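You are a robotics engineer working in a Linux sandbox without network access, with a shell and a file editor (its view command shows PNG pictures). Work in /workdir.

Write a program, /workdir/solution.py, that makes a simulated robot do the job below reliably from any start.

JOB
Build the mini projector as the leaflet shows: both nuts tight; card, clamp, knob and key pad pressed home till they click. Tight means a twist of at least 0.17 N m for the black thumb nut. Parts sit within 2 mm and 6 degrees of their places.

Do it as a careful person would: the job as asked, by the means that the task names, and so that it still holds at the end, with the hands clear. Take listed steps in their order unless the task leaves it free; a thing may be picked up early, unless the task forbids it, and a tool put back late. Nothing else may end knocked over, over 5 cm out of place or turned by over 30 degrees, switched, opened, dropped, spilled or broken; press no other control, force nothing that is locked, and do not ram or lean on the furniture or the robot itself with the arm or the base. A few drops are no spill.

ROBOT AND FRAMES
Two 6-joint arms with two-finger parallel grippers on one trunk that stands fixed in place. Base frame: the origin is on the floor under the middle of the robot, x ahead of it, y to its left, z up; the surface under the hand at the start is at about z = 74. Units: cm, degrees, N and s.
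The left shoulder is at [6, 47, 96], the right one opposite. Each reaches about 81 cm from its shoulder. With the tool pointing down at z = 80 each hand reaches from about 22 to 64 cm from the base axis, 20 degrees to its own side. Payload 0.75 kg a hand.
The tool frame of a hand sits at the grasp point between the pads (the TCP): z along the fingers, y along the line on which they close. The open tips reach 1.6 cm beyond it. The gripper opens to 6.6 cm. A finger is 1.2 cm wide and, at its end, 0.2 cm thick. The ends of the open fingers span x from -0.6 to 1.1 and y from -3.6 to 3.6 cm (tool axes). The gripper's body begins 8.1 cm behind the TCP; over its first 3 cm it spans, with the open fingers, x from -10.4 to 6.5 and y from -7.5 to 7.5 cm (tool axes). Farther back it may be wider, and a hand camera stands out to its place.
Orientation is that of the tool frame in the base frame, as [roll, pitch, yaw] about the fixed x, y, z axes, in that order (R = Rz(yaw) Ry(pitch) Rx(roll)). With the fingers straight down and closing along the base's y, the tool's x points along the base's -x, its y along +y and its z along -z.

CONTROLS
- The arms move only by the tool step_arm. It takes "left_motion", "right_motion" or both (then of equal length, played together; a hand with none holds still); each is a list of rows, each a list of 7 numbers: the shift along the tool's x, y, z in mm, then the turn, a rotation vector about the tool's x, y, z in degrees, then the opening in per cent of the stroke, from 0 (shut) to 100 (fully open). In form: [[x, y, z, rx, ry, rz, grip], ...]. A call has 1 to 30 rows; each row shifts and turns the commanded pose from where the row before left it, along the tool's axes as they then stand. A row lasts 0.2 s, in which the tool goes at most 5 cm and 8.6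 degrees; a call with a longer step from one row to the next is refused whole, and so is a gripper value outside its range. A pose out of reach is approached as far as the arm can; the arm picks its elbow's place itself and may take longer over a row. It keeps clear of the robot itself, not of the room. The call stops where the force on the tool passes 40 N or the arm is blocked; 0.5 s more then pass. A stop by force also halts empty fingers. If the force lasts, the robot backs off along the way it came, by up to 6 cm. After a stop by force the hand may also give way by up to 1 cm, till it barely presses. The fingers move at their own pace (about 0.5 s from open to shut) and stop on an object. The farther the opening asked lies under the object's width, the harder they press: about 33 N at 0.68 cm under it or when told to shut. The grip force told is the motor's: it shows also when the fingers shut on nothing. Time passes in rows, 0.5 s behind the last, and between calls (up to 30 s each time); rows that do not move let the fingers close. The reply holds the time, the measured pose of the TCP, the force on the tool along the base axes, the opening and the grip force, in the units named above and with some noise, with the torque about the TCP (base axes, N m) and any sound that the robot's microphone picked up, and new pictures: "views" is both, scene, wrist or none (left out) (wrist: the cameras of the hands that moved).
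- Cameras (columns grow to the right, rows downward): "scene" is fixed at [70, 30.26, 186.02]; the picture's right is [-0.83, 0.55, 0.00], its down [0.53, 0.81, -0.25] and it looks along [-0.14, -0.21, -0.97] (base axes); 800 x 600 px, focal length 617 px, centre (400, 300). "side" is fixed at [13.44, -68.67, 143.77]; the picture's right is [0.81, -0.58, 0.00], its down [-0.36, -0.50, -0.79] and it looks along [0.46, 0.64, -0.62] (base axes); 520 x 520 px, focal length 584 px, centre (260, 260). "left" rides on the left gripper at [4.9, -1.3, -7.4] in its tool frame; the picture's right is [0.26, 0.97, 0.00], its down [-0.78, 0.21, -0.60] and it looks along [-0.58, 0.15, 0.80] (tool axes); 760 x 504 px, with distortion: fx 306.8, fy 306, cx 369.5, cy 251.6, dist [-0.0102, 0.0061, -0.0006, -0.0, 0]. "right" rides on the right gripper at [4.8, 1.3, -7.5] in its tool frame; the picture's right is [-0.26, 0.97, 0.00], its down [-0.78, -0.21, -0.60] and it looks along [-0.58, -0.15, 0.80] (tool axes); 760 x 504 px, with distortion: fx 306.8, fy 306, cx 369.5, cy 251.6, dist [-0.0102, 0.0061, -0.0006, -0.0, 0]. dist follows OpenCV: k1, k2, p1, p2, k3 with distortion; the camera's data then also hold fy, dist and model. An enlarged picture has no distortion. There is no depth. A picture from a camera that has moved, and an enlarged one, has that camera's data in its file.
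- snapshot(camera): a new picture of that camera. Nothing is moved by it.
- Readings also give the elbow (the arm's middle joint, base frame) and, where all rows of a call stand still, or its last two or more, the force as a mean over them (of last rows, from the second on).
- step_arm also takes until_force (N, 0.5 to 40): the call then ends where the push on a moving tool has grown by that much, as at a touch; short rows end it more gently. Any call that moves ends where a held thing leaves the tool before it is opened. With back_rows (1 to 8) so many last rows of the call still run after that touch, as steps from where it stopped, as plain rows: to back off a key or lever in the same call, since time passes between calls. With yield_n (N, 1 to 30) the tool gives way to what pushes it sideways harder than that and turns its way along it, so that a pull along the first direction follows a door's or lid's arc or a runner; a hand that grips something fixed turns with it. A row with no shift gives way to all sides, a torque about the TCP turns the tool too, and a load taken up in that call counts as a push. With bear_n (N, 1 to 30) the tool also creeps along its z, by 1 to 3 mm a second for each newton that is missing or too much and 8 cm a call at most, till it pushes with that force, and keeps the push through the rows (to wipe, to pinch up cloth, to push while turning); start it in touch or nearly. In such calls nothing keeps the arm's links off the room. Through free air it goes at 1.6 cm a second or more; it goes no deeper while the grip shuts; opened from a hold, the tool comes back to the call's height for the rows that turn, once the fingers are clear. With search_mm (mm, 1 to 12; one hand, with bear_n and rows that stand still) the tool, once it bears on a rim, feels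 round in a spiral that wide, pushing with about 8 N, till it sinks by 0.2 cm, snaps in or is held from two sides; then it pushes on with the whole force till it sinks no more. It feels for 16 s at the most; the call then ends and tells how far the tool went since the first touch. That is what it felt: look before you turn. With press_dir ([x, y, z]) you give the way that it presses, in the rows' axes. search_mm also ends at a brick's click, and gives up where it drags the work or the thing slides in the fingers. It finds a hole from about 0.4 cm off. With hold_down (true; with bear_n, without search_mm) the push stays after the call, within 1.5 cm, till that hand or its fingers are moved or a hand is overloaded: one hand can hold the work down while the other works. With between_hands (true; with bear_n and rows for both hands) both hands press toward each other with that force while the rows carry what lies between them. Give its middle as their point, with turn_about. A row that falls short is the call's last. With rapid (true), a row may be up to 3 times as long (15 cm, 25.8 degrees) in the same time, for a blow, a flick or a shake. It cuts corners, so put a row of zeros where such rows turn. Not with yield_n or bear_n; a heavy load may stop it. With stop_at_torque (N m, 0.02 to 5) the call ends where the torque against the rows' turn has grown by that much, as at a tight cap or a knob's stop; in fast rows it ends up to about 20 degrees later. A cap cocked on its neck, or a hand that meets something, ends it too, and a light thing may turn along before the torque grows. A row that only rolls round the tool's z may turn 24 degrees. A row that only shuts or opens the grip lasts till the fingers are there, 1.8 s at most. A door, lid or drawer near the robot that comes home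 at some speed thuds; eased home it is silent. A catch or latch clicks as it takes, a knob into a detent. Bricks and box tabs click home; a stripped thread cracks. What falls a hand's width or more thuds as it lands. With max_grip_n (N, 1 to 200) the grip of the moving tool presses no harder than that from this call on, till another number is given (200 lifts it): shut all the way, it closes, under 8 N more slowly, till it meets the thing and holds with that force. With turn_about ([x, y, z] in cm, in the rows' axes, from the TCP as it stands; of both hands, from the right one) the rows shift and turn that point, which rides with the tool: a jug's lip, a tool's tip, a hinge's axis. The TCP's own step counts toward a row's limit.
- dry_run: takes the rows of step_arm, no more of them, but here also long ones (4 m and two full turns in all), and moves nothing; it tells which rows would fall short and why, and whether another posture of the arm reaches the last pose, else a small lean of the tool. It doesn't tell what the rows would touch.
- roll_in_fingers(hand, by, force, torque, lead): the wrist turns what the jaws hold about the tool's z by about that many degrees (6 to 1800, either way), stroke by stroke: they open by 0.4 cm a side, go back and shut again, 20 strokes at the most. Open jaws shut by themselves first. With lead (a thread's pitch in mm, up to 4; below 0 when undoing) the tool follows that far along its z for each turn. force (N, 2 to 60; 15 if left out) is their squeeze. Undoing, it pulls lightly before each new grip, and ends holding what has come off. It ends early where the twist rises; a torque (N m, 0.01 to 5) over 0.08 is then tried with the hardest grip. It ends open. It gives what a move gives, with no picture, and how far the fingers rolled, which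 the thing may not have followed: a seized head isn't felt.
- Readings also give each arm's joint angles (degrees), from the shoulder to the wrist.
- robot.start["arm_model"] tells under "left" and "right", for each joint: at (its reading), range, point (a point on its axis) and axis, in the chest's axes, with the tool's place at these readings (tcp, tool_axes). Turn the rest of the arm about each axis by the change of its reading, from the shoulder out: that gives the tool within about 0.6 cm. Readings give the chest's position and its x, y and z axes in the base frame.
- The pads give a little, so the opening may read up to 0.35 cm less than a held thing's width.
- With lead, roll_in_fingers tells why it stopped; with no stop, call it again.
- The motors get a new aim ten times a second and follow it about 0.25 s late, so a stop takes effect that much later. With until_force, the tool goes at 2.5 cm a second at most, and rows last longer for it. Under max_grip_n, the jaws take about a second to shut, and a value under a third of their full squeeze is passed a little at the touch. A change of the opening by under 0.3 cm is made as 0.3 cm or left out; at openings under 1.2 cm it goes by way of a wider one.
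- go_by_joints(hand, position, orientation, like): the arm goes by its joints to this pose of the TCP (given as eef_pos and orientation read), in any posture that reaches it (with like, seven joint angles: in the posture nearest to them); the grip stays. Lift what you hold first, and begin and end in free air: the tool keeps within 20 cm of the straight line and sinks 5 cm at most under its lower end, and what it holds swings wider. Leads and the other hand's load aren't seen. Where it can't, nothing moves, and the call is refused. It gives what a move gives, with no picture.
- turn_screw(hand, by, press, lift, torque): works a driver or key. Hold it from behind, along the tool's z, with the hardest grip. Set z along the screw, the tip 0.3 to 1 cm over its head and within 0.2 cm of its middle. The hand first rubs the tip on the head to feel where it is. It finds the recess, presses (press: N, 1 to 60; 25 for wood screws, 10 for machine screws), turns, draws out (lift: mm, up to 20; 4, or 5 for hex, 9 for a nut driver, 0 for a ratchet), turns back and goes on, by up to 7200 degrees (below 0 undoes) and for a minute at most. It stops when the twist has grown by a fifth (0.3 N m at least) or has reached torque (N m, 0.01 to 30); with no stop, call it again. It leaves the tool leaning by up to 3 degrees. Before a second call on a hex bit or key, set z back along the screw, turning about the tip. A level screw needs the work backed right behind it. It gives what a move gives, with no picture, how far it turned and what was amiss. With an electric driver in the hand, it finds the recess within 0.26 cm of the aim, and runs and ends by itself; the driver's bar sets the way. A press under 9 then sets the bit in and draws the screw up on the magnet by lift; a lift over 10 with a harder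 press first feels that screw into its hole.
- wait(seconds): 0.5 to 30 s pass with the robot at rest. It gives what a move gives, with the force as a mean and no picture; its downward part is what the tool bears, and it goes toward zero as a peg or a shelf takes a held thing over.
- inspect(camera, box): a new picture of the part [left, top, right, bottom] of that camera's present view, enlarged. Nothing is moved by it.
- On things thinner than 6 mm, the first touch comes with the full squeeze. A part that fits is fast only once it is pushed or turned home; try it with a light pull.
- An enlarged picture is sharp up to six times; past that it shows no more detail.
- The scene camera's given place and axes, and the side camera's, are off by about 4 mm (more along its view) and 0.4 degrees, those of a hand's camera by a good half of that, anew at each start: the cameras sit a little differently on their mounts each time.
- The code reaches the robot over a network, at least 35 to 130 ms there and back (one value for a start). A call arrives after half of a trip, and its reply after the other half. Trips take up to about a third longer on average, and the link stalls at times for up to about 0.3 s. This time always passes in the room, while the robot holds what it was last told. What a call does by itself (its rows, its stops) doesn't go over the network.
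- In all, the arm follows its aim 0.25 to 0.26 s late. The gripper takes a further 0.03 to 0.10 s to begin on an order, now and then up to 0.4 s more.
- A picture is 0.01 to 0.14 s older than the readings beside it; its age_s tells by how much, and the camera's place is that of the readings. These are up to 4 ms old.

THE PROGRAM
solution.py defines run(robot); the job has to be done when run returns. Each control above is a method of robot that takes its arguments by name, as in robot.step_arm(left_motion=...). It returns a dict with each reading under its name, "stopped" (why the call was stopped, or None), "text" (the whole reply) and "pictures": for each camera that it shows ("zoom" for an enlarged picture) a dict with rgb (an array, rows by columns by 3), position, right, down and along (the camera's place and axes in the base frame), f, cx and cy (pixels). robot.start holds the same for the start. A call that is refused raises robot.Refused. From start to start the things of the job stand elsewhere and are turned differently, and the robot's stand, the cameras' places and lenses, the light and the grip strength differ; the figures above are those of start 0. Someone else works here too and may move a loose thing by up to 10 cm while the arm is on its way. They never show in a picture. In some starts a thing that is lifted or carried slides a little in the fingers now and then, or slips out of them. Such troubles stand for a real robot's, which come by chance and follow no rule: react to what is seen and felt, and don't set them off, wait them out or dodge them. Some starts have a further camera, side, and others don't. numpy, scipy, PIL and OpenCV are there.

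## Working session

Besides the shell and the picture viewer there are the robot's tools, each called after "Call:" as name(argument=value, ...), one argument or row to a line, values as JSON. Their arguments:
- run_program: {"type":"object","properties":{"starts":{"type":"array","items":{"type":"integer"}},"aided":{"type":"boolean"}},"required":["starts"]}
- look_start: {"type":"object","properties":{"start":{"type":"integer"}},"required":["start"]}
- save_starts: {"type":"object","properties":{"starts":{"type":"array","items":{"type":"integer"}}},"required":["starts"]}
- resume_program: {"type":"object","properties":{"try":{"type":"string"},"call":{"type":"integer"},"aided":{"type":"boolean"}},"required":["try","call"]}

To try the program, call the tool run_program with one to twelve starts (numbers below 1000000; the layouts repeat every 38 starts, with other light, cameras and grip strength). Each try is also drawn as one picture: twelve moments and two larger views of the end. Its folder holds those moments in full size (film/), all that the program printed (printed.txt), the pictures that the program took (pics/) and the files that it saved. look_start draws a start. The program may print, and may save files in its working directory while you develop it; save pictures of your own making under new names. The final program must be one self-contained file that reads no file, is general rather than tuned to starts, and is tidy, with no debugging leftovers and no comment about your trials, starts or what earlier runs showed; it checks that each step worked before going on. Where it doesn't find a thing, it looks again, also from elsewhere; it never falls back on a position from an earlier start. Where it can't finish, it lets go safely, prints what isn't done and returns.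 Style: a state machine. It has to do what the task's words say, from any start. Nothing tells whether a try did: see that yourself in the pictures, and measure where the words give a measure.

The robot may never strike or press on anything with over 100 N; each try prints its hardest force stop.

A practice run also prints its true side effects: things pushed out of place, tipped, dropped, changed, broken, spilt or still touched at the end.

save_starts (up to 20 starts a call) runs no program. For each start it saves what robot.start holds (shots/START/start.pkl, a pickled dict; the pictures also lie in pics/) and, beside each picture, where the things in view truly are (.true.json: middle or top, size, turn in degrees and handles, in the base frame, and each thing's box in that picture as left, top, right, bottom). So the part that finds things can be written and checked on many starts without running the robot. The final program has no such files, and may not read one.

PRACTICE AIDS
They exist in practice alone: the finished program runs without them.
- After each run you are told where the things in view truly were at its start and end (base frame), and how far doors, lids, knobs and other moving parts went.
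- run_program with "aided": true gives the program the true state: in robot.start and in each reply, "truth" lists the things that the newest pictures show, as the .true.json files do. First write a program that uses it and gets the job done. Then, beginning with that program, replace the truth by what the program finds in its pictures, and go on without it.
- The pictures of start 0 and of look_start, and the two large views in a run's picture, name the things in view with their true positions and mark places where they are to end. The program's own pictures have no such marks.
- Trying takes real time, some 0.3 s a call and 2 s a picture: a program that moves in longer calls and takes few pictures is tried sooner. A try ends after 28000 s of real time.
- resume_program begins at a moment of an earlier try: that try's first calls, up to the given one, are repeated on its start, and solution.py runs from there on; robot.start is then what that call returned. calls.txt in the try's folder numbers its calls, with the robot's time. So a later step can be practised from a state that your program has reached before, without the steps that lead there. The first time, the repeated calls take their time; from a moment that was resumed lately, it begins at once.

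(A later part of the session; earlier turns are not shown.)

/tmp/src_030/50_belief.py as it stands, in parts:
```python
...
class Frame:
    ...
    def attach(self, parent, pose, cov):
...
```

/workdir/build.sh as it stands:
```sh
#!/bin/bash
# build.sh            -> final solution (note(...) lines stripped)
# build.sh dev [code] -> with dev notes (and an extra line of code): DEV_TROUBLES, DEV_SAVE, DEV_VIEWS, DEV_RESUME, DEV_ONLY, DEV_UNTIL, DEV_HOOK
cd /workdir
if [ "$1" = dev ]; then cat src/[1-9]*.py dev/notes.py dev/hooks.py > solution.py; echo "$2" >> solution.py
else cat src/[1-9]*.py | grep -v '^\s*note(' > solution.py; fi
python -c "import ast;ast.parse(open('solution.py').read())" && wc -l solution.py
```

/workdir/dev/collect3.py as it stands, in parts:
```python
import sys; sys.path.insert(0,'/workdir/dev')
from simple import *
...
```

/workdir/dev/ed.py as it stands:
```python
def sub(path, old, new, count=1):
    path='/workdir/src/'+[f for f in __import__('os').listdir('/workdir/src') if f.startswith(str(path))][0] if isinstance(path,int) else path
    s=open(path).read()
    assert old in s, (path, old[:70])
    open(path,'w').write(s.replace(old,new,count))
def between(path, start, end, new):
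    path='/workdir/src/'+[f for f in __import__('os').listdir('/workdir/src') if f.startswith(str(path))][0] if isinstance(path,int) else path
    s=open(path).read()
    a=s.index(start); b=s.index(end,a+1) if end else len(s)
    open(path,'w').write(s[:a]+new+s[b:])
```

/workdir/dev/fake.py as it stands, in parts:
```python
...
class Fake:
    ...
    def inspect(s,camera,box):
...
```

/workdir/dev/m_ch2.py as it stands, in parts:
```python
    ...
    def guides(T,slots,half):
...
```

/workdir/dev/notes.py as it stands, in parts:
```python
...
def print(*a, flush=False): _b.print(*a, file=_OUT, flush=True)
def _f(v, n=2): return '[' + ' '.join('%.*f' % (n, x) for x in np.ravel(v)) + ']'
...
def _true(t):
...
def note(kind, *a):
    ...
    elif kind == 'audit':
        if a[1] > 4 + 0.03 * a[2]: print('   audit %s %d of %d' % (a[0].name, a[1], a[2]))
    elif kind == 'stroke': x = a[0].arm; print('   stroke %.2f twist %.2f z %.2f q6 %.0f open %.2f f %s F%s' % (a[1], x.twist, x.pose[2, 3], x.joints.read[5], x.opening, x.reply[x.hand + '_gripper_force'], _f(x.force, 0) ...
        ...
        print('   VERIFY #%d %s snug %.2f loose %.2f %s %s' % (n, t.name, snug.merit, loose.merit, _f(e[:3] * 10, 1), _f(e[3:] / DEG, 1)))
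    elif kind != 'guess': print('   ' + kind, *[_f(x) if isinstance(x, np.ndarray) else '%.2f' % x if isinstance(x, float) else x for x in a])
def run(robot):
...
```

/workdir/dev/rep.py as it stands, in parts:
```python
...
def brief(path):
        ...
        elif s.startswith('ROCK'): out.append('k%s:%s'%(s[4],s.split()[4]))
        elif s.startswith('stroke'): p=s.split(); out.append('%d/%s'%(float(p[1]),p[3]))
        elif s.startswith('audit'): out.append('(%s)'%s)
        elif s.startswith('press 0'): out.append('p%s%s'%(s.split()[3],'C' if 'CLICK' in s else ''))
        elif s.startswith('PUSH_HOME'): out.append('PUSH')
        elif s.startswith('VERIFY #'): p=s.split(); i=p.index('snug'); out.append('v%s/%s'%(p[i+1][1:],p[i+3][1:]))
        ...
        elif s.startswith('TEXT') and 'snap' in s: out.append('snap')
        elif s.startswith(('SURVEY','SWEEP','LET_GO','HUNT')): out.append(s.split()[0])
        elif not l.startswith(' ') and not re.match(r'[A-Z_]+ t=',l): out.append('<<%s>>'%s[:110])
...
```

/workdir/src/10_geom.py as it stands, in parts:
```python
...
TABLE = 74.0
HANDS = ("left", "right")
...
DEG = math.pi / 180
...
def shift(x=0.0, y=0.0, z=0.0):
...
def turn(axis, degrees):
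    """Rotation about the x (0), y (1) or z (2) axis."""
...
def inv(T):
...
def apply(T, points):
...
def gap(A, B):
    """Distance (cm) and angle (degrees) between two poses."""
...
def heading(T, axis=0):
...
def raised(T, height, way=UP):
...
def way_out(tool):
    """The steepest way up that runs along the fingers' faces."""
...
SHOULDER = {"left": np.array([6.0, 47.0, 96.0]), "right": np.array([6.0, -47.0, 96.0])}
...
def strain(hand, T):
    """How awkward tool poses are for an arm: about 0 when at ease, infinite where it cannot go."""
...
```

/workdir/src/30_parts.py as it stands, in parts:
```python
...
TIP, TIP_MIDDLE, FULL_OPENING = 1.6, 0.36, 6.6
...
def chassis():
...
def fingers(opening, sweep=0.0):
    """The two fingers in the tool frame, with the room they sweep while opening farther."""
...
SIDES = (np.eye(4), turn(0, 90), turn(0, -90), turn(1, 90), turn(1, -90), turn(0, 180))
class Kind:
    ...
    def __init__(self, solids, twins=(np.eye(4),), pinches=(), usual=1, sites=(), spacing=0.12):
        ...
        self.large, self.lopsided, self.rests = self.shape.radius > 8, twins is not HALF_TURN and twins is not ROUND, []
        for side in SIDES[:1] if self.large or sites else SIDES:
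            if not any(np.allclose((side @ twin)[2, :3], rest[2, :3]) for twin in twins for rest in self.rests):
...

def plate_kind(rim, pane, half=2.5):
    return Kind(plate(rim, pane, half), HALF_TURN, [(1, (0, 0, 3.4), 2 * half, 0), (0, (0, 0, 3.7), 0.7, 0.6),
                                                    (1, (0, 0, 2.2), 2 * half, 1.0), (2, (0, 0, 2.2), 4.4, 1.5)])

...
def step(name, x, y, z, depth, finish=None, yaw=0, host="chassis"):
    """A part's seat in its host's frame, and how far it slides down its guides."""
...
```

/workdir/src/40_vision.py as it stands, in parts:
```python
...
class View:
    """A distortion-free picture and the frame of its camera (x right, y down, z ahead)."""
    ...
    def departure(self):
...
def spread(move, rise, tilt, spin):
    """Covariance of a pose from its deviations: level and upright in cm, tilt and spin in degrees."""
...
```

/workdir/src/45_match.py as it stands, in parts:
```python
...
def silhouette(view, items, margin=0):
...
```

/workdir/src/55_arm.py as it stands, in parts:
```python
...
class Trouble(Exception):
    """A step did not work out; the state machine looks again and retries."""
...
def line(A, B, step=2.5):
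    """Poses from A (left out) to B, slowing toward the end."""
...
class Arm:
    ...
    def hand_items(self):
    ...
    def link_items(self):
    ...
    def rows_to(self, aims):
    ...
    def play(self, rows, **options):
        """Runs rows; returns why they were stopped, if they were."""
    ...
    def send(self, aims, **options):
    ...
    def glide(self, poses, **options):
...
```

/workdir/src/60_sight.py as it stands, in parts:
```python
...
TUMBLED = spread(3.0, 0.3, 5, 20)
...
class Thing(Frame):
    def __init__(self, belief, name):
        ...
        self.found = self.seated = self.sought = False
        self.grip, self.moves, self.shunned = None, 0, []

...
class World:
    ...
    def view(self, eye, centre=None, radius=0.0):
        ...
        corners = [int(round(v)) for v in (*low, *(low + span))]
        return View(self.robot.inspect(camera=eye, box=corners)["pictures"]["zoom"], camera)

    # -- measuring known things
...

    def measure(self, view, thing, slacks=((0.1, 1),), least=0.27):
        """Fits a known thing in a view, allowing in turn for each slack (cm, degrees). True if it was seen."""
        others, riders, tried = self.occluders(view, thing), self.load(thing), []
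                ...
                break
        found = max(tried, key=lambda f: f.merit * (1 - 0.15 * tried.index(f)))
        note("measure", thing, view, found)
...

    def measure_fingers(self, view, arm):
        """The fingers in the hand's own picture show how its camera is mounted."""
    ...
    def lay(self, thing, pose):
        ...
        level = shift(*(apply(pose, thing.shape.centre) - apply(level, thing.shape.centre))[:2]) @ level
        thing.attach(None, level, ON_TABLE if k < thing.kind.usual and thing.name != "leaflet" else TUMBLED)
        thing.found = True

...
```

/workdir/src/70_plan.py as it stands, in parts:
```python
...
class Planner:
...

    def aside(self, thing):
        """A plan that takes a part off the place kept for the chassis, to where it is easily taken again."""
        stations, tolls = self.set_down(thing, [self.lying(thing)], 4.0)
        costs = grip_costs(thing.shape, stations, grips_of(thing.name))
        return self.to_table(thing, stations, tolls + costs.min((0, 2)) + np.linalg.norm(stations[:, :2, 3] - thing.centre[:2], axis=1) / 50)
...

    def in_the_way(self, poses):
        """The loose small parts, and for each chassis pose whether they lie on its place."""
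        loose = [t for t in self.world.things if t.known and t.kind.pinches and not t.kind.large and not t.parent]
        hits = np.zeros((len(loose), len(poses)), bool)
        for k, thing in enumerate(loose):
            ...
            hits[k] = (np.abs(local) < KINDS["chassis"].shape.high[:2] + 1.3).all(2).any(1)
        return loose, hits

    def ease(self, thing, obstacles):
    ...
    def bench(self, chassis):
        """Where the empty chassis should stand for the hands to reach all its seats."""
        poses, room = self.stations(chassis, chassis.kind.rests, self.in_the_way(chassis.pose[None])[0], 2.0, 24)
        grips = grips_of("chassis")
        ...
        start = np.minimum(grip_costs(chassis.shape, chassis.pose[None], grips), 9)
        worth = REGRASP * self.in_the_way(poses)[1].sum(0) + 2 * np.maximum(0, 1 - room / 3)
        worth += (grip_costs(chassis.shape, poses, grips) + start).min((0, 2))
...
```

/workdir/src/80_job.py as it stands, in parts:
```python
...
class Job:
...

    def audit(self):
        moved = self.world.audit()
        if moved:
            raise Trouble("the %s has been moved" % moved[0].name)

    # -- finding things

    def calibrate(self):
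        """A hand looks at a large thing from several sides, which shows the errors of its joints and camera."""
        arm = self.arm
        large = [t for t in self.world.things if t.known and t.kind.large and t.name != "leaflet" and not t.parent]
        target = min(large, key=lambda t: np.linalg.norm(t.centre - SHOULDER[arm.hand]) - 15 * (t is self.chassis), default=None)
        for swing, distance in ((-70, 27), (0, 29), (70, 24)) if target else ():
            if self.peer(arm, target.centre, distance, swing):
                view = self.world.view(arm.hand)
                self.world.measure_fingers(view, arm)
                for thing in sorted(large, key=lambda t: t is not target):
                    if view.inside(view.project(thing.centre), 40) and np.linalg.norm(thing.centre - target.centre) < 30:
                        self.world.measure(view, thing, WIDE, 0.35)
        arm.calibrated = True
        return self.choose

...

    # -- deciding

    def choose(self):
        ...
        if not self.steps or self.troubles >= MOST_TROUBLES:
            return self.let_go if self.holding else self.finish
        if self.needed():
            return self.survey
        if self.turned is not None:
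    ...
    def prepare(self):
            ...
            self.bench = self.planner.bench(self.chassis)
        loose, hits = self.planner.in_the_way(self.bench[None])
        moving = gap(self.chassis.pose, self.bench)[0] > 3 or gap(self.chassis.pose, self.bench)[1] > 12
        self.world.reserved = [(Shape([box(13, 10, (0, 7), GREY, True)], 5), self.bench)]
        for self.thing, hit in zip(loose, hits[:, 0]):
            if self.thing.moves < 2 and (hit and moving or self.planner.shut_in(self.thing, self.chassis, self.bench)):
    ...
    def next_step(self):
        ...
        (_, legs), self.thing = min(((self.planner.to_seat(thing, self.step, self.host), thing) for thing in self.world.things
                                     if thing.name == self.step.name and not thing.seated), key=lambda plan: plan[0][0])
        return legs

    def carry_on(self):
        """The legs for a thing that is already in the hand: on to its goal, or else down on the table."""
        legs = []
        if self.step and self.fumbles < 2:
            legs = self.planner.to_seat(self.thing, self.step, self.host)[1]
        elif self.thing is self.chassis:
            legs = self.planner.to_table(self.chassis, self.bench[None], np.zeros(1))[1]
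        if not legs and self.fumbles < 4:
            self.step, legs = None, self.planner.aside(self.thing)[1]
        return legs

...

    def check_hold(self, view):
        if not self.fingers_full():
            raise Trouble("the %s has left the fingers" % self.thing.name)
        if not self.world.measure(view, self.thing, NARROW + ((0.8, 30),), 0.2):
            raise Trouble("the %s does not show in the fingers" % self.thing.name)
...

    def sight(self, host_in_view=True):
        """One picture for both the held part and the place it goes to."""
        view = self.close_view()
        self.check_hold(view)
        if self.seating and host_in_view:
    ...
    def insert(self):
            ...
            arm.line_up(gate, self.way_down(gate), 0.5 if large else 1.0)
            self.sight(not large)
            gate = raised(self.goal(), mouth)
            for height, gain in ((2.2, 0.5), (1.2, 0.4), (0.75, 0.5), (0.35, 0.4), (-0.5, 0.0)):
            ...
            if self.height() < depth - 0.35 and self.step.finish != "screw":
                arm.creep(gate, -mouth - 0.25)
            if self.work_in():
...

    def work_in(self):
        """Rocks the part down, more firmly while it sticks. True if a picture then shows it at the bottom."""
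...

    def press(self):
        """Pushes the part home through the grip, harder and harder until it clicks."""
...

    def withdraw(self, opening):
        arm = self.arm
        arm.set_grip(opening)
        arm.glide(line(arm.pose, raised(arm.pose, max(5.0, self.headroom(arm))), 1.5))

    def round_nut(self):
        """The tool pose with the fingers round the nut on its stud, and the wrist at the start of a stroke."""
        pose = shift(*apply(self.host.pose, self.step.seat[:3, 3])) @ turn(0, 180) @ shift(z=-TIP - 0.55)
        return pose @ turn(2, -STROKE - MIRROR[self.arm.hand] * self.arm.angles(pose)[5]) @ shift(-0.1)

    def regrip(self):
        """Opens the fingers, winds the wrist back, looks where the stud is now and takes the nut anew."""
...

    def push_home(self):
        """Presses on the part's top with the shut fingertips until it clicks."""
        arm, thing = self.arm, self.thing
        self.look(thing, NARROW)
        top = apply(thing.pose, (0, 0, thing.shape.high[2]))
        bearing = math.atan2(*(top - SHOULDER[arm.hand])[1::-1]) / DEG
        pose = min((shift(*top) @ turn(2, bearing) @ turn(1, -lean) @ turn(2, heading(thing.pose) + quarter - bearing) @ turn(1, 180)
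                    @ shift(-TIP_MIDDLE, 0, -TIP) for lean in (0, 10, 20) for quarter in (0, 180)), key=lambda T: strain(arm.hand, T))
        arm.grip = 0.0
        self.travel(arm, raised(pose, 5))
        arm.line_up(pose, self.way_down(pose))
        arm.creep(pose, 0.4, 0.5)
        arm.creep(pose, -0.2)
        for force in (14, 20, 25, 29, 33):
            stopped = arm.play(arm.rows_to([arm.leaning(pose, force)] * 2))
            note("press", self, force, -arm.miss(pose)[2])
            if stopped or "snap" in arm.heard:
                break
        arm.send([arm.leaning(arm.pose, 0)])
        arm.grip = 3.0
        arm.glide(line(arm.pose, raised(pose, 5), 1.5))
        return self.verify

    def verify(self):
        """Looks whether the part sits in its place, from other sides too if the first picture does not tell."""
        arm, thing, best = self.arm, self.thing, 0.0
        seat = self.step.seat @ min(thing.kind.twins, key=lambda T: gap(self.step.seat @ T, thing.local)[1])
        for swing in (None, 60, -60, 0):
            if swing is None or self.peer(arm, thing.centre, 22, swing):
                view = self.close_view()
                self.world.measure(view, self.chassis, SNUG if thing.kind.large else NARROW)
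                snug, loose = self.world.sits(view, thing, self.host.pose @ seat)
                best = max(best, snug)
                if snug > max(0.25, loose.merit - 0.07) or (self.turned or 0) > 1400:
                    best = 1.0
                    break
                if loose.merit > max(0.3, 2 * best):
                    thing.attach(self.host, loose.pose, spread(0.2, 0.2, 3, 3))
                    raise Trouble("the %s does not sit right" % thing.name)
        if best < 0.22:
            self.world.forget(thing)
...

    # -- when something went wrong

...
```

```bash
cd /workdir/dev; cat > /tmp/e6.py <<'EOF'
import sys; sys.path.insert(0,'/workdir/dev')
from ed import *
sub(60,'''    def measure(self, view, thing, slacks=((0.1, 1),), least=0.27):
        """Fits a known thing in a view, allowing in turn for each slack (cm, degrees). True if it was seen."""''',
'''    def measure(self, view, thing, slacks, least=0.27, lead=1.18):
        """Fits a known thing in a view, allowing in turn for each slack (cm, degrees). A slacker fit is believed
        only if it is better by this lead. True if the thing was seen."""''')
sub(60,'key=lambda f: f.merit * (1 - 0.15 * tried.index(f)))','key=lambda f: f.merit / lead ** min(tried.index(f), 1.3))')
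sub(60,'''        return View(self.robot.inspect(camera=eye, box=corners)["pictures"]["zoom"], camera)
''','''        reply = self.robot.inspect(camera=eye, box=corners)
        for arm in self.arms.values():
            arm.heard += reply["text"]
        return View(reply["pictures"]["zoom"], camera)
''')
between(60,'    def audit(self):','    def measure_fingers','''    def audit(self):
        """Checks with the scene camera that no cloth shows where a thing should be. Returns the things that have moved."""
        view, moved = self.view("scene"), []
        cloth = np.linalg.norm(view.departure[..., 1:], axis=2) < 0.12
        hidden = silhouette(view, [item for arm in self.arms.values() for item in arm.hand_items() + arm.link_items()], 3)
        for thing in self.things:
            if thing.found and not thing.parent and thing.name != "leaflet":
                body = cv2.erode(silhouette(view, [(thing.shape, thing.pose)]).astype(np.uint8), np.ones((5, 5), np.uint8)) > 0
                shown = cloth[body & ~hidden]
                if len(shown) > 0.5 * body.sum() and shown.sum() > 8 + (thing.sheen + 0.06) * len(shown):
                    note("audit", thing, shown.sum(), len(shown))
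                    before = thing.pose
                    if not self.measure(self.view("scene", thing.centre, thing.shape.radius + 2), thing, WIDE):
                        self.forget(thing)
                    if thing.found and gap(before, thing.pose)[0] < 0.8:
                        thing.sheen = min(shown.mean(), 0.6)
                    else:
                        moved.append(thing)
        return moved

''')
sub(60,'self.grip, self.moves, self.shunned = None, 0, []','self.grip, self.moves, self.shunned, self.sheen = None, 0, [], 0.0')
sub(60,'''else TUMBLED)
        thing.found = True''','''else TUMBLED)
        thing.found, thing.sheen = True, 0.0''')
sub(80,'''    def check_hold(self, view):''','''    def check_hold(self, view, lead=1.18):''')
sub(80,'NARROW + ((0.8, 30),), 0.2):','NARROW + ((0.8, 30),), 0.2, lead):')
sub(80,'''    def sight(self, host_in_view=True):
        """One picture for both the held part and the place it goes to."""
        view = self.close_view()
        self.check_hold(view)''','''    def sight(self, host_in_view=True, lead=1.18):
        """One picture for both the held part and the place it goes to."""
        view = self.close_view()
        self.check_hold(view, lead)''')
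sub(80,'            self.sight(not large)\n','            self.sight(not large, 1.18 if attempt % 2 else 1.45)\n')
sub(80,'arm.creep(gate, -mouth - 0.25)','arm.creep(gate, -mouth - (0.25 if self.step.finish or large else 0.1))')
between(80,'    def work_in(self):','    def press(self):','''    def rock_down(self, levels):
        """Rocks the part toward the bottom of its guides, more firmly while it sticks."""
        arm, catch, levels = self.arm, CATCH[self.step.finish], list(levels)
        for _ in range(3 * len(levels)):
            if not levels or "snap" in arm.heard or self.height() < max(catch + 0.12, 0.22):
                break
            before, (force, size) = self.height(), levels[0]
            arm.rock(raised(self.goal(), max(catch, before - 0.3)), force, size if before > self.step.depth - 0.4 else min(size, 0.15))
            note("rock", self, len(ROCKING) - len(levels), before)
            if self.height() > before - 0.15:
                levels.pop(0)

    def work_in(self):
        """True once the part is well inside its guides. A picture tells whether it has only slid up in the fingers."""
        self.rock_down(ROCKING)
        if "snap" not in self.arm.heard:
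            before, height = self.thing.local, self.height()
            self.world.measure(self.close_view(), self.thing, NARROW, lead=1.6)
            if gap(before, self.thing.local)[1] > 9:
                raise Trouble("the %s has turned in the fingers" % self.thing.name)
            if self.height() > height + 0.12:
                self.rock_down(ROCKING[:2])
        return "snap" in self.arm.heard or self.height() < self.step.depth - (0.2 if self.step.finish else 0.4)

''')
between(80,'    def withdraw(self','    def round_nut','''    def withdraw(self, opening):
        """Opens the fingers and draws them off, going on past the stop that tells of the thing leaving them."""
        arm = self.arm
        arm.set_grip(opening)
        top = raised(arm.pose, max(5.0, self.headroom(arm)), way_out(arm.pose))
        try:
            arm.glide(line(arm.pose, top, 1.5))
        except Trouble:
            arm.glide(line(arm.pose, top, 1.5))

''')
between(80,'    def push_home(self):','    # -- when something went wrong','''    def push_home(self):
        """Presses on the part's top with the shut fingertips until it clicks."""
        arm, thing = self.arm, self.thing
        for _ in range(2):
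            if self.look(thing, NARROW)[1] or gap(thing.local, self.seat())[0] > 1.2:
                break
            top = apply(thing.pose, (0, 0, thing.shape.high[2]))
            bearing = math.atan2(*(top - SHOULDER[arm.hand])[1::-1]) / DEG
            pose = min((shift(*top) @ turn(2, bearing) @ turn(1, -lean) @ turn(2, heading(thing.pose) + half - bearing) @ turn(1, 180)
                        @ shift(-TIP_MIDDLE, 0, -TIP) for lean in (0, 10, 20) for half in (0, 180)), key=lambda T: strain(arm.hand, T))
            arm.grip = 0.0
            self.travel(arm, raised(pose, 5))
            arm.line_up(pose, self.way_down(pose))
            arm.creep(pose, 0.4, 0.5)
            arm.creep(pose, -0.2)
            for force in (14, 20, 25, 29, 33, 37, 41):
                stopped = arm.play(arm.rows_to([arm.leaning(pose, force)] * 2))
                note("press", self, force, -arm.miss(pose)[2])
                if stopped or "snap" in arm.heard:
                    break
            arm.send([arm.leaning(arm.pose, 0)])
            arm.glide(line(arm.pose, raised(pose, 5), 1.5))
            arm.set_grip(3.0)
            if "snap" in arm.heard:
                break
        return self.verify

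    def seat(self):
        """The part's place in its host's frame, turned as the part is."""
        return min((self.step.seat @ twin for twin in self.thing.kind.twins), key=lambda T: gap(T, self.thing.local)[1])

    def shows_seated(self):
        """Looks at the seat, from other sides too if a picture does not tell. Two pictures that agree on another
        pose, or one that is very clear about it, put the part there."""
        thing, seat, best, strays = self.thing, self.seat(), 0.0, []
        for swing in (None, 60, -60, 0):
            if swing is None or self.peer(self.arm, apply(self.host.pose @ seat, thing.shape.centre), 22, swing):
                view = self.close_view()
                self.world.measure(view, self.chassis, SNUG if thing.kind.large else NARROW)
                snug, loose = self.world.sits(view, thing, self.host.pose @ seat)
                if snug > max(0.25, loose.merit - 0.07) and not strays or (self.turned or 0) > 1400:
                    return True
                best, stray = max(best, snug), inv(self.host.pose) @ loose.pose
                if loose.merit > max(0.27, snug + 0.04) and not thing.kind.alike(stray, seat, 0.17):
                    if any(thing.kind.alike(stray, other, 0.2) for _, other in strays):
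                        best = 0.0
                        break
                    strays.append((loose.merit, stray))
                elif snug > 0.25:
                    return True
        merit, stray = max(strays, key=lambda pair: pair[0], default=(0.0, None))
        if best > max(0.22, merit / 2):
            return True
        if strays:
            thing.attach(self.host, self.host.pose @ stray, spread(0.2, 0.2, 3, 3))
        else:
            self.world.forget(thing)
        return False

    def verify(self):
        """A step is done when the part shows in its seat and, if it has to, has clicked."""
        thing, seat = self.thing, self.seat()
        if not self.shows_seated():
            raise Trouble("the %s does not sit in its place" % thing.name)
        if self.step.finish == "click" and "snap" not in self.arm.heard:
            raise Trouble("the %s has not clicked" % thing.name)
        thing.attach(self.host, self.host.pose @ seat, spread(0.025, 0.01, 0.2, 0.3))
        thing.seated, self.turned = True, None
        note("seated", self)
        if self.steps.pop(0).name == "cover":
            self.world.close_up(self.chassis)
        return self.choose

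''')
sub(30,'''

def plate_kind(''','''
    def alike(self, A, B, within):
        """Whether the thing fills the same room at two poses, to within this much (cm)."""
        points = self.shape.vertices
        return any(np.linalg.norm(apply(A @ twin, points) - apply(B, points), axis=1).mean() < within + self.slop for twin in self.twins)


def plate_kind(''')
sub(30,'''        for side in SIDES[:1] if''','''        self.slop = 0.15 * (len(twins) > 2)
        for side in SIDES[:1] if''')
sub(80,'''                return self.let_go
            raise Trouble("no way to take the " + self.thing.name)
''','''                return self.let_go
            return self.examine
''')
sub(80,'''    # -- deciding
''','''    def examine(self):
        """Finds a part that no hand can take anew from close by: it may lie otherwise than it seemed."""
        thing, place = self.thing, self.thing.centre
        self.take_over(min(HANDS, key=lambda hand: np.linalg.norm(place - SHOULDER[hand])))
        if self.peer(self.arm, place, 25, (0, 60, -60)[self.troubles % 3]):
            if thing.parent or thing.kind.large:
                self.look(thing, WIDE)
            else:
                self.world.forget(thing)
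                self.world.discover(self.arm.hand, tumbled=True)
        raise Trouble("no way to take the " + thing.name)

    # -- deciding
''')
sub(80,'''key=lambda plan: plan[0][0])
        return legs
''','''key=lambda plan: plan[0][0])
        return legs or self.make_room(self.thing)

    def make_room(self, wanted):
        """The legs that take away a loose part that lies too close to the wanted one, if there is one."""
        for thing in sorted(self.planner.loose_parts(), key=lambda t: np.linalg.norm(t.centre - wanted.centre)):
            if thing is not wanted and thing.moves < 4 and np.linalg.norm(thing.centre - wanted.centre) < 10:
                legs = self.planner.aside(thing, wanted.centre)[1]
                if legs:
                    self.thing, self.step = thing, None
                    return legs
        return []
''')
sub(70,'''    def aside(self, thing):
        """A plan that takes a part off the place kept for the chassis, to where it is easily taken again."""
        stations, tolls = self.set_down(thing, [self.lying(thing)], 4.0)
''','''    def aside(self, thing, away_from=(0, 0)):
        """A plan that takes a part to a free place where it is easily taken again."""
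        stations, tolls = self.set_down(thing, [self.lying(thing)], 4.0)
        tolls = tolls + np.maximum(0, 14 - np.linalg.norm(stations[:, :2, 3] - away_from[:2], axis=1))
''')
sub(70,'''    def in_the_way(self, poses):
        """The loose small parts, and for each chassis pose whether they lie on its place."""
        loose = [t for t in self.world.things if t.known and t.kind.pinches and not t.kind.large and not t.parent]
''','''    def loose_parts(self):
        return [t for t in self.world.things if t.known and t.kind.pinches and not t.kind.large and not t.parent]

    def in_the_way(self, poses):
        """For each loose small part and each chassis pose, whether the part lies on that place."""
        loose = self.loose_parts()
''')
sub(70,'        return loose, hits\n','        return hits\n')
sub(70,'self.in_the_way(chassis.pose[None])[0], 2.0','self.loose_parts(), 2.0')
sub(70,'self.in_the_way(poses)[1].sum(0)','self.in_the_way(poses).sum(0)')
sub(80,'loose, hits = self.planner.in_the_way(self.bench[None])','hits = self.planner.in_the_way(self.bench[None])')
sub(80,'in zip(loose, hits[:, 0]):','in zip(self.planner.loose_parts(), hits[:, 0]):')
# notes
sub('/workdir/dev/notes.py','''    elif kind != 'guess':''','''    elif kind == 'seated':
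        t = a[0].thing; c = [x for x in _TRUTH[0] if 'chassis' in x['name']]; tr = _true(t)
        if c and tr is not None:
            C = shift(*c[0]['centre'][:2], TABLE) @ turn(2, c[0]['yaw']); e = apply(inv(C), tr) - apply(inv(a[0].chassis.pose), t.centre)
            print('   SEATED %s %s%s' % (t.name, _f(e * 10, 1), ' OFF' if np.abs(e).max() > 0.2 else ''))
    elif kind != 'guess':''')
sub('/workdir/dev/notes.py',"        if a[1] > 4 + 0.03 * a[2]: print(","        print(")
sub('/workdir/dev/rep.py',"elif s.startswith('audit'): out.append('(%s)'%s)","elif s.startswith('SEATED') and 'OFF' in s: out.append('(%s)'%s[7:])")
sub('/workdir/dev/rep.py',"        elif s.startswith('stroke'): p=s.split(); out.append('%d/%s'%(float(p[1]),p[3]))",
"""        elif s.startswith('stroke'):
            p=s.split()
            if out and out[-1].startswith('n='): out.pop()
            out.append('n=%d/%s'%(float(p[1]),p[3]))""")
sub('/workdir/dev/rep.py',"'LET_GO','HUNT'","'LET_GO','HUNT','EXAMINE'")
EOF
python /tmp/e6.py; export OMP_NUM_THREADS=1 OPENBLAS_NUM_THREADS=1; python t_plan.py "[1,4]" | cut -c1-250; cd ..; ./build.sh dev "DEV_TROUBLES=10; DEV_SAVE=1; DEV_VIEWS=1"
```

```text
1 | bench(32,19,-86) 6 | legs 25 4s []
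4 | bench(34,4,-135) 3 | legs 22 4s ['knob']
2553 solution.py
```

```bash
cd /workdir/dev; python - <<'EOF'
from ed import *
sub(30,'''        self.slop = 0.15 * (len(twins) > 2)
''','''        self.marks = np.mean([apply(twin, self.shape.vertices) for twin in twins[:1 if len(twins) < 3 else None]], 0)
''')
sub(30,'''        points = self.shape.vertices
        return any(np.linalg.norm(apply(A @ twin, points) - apply(B, points), axis=1).mean() < within + self.slop for twin in self.twins)''',
'''        return any(np.linalg.norm(apply(A @ twin, self.marks) - apply(B, self.marks), axis=1).mean() < within for twin in self.twins)''')
EOF
cd ..; ./build.sh dev "DEV_TROUBLES=10; DEV_SAVE=1; DEV_VIEWS=1"; rm -rf /tmp/src_031; cp -r src /tmp/src_031; df -h /workdir | tail -1; du -sh runs data
```

```text
2552 solution.py
/dev/vda        252G  6.5G   75G   8% /
3.7G	runs
683M	data
```

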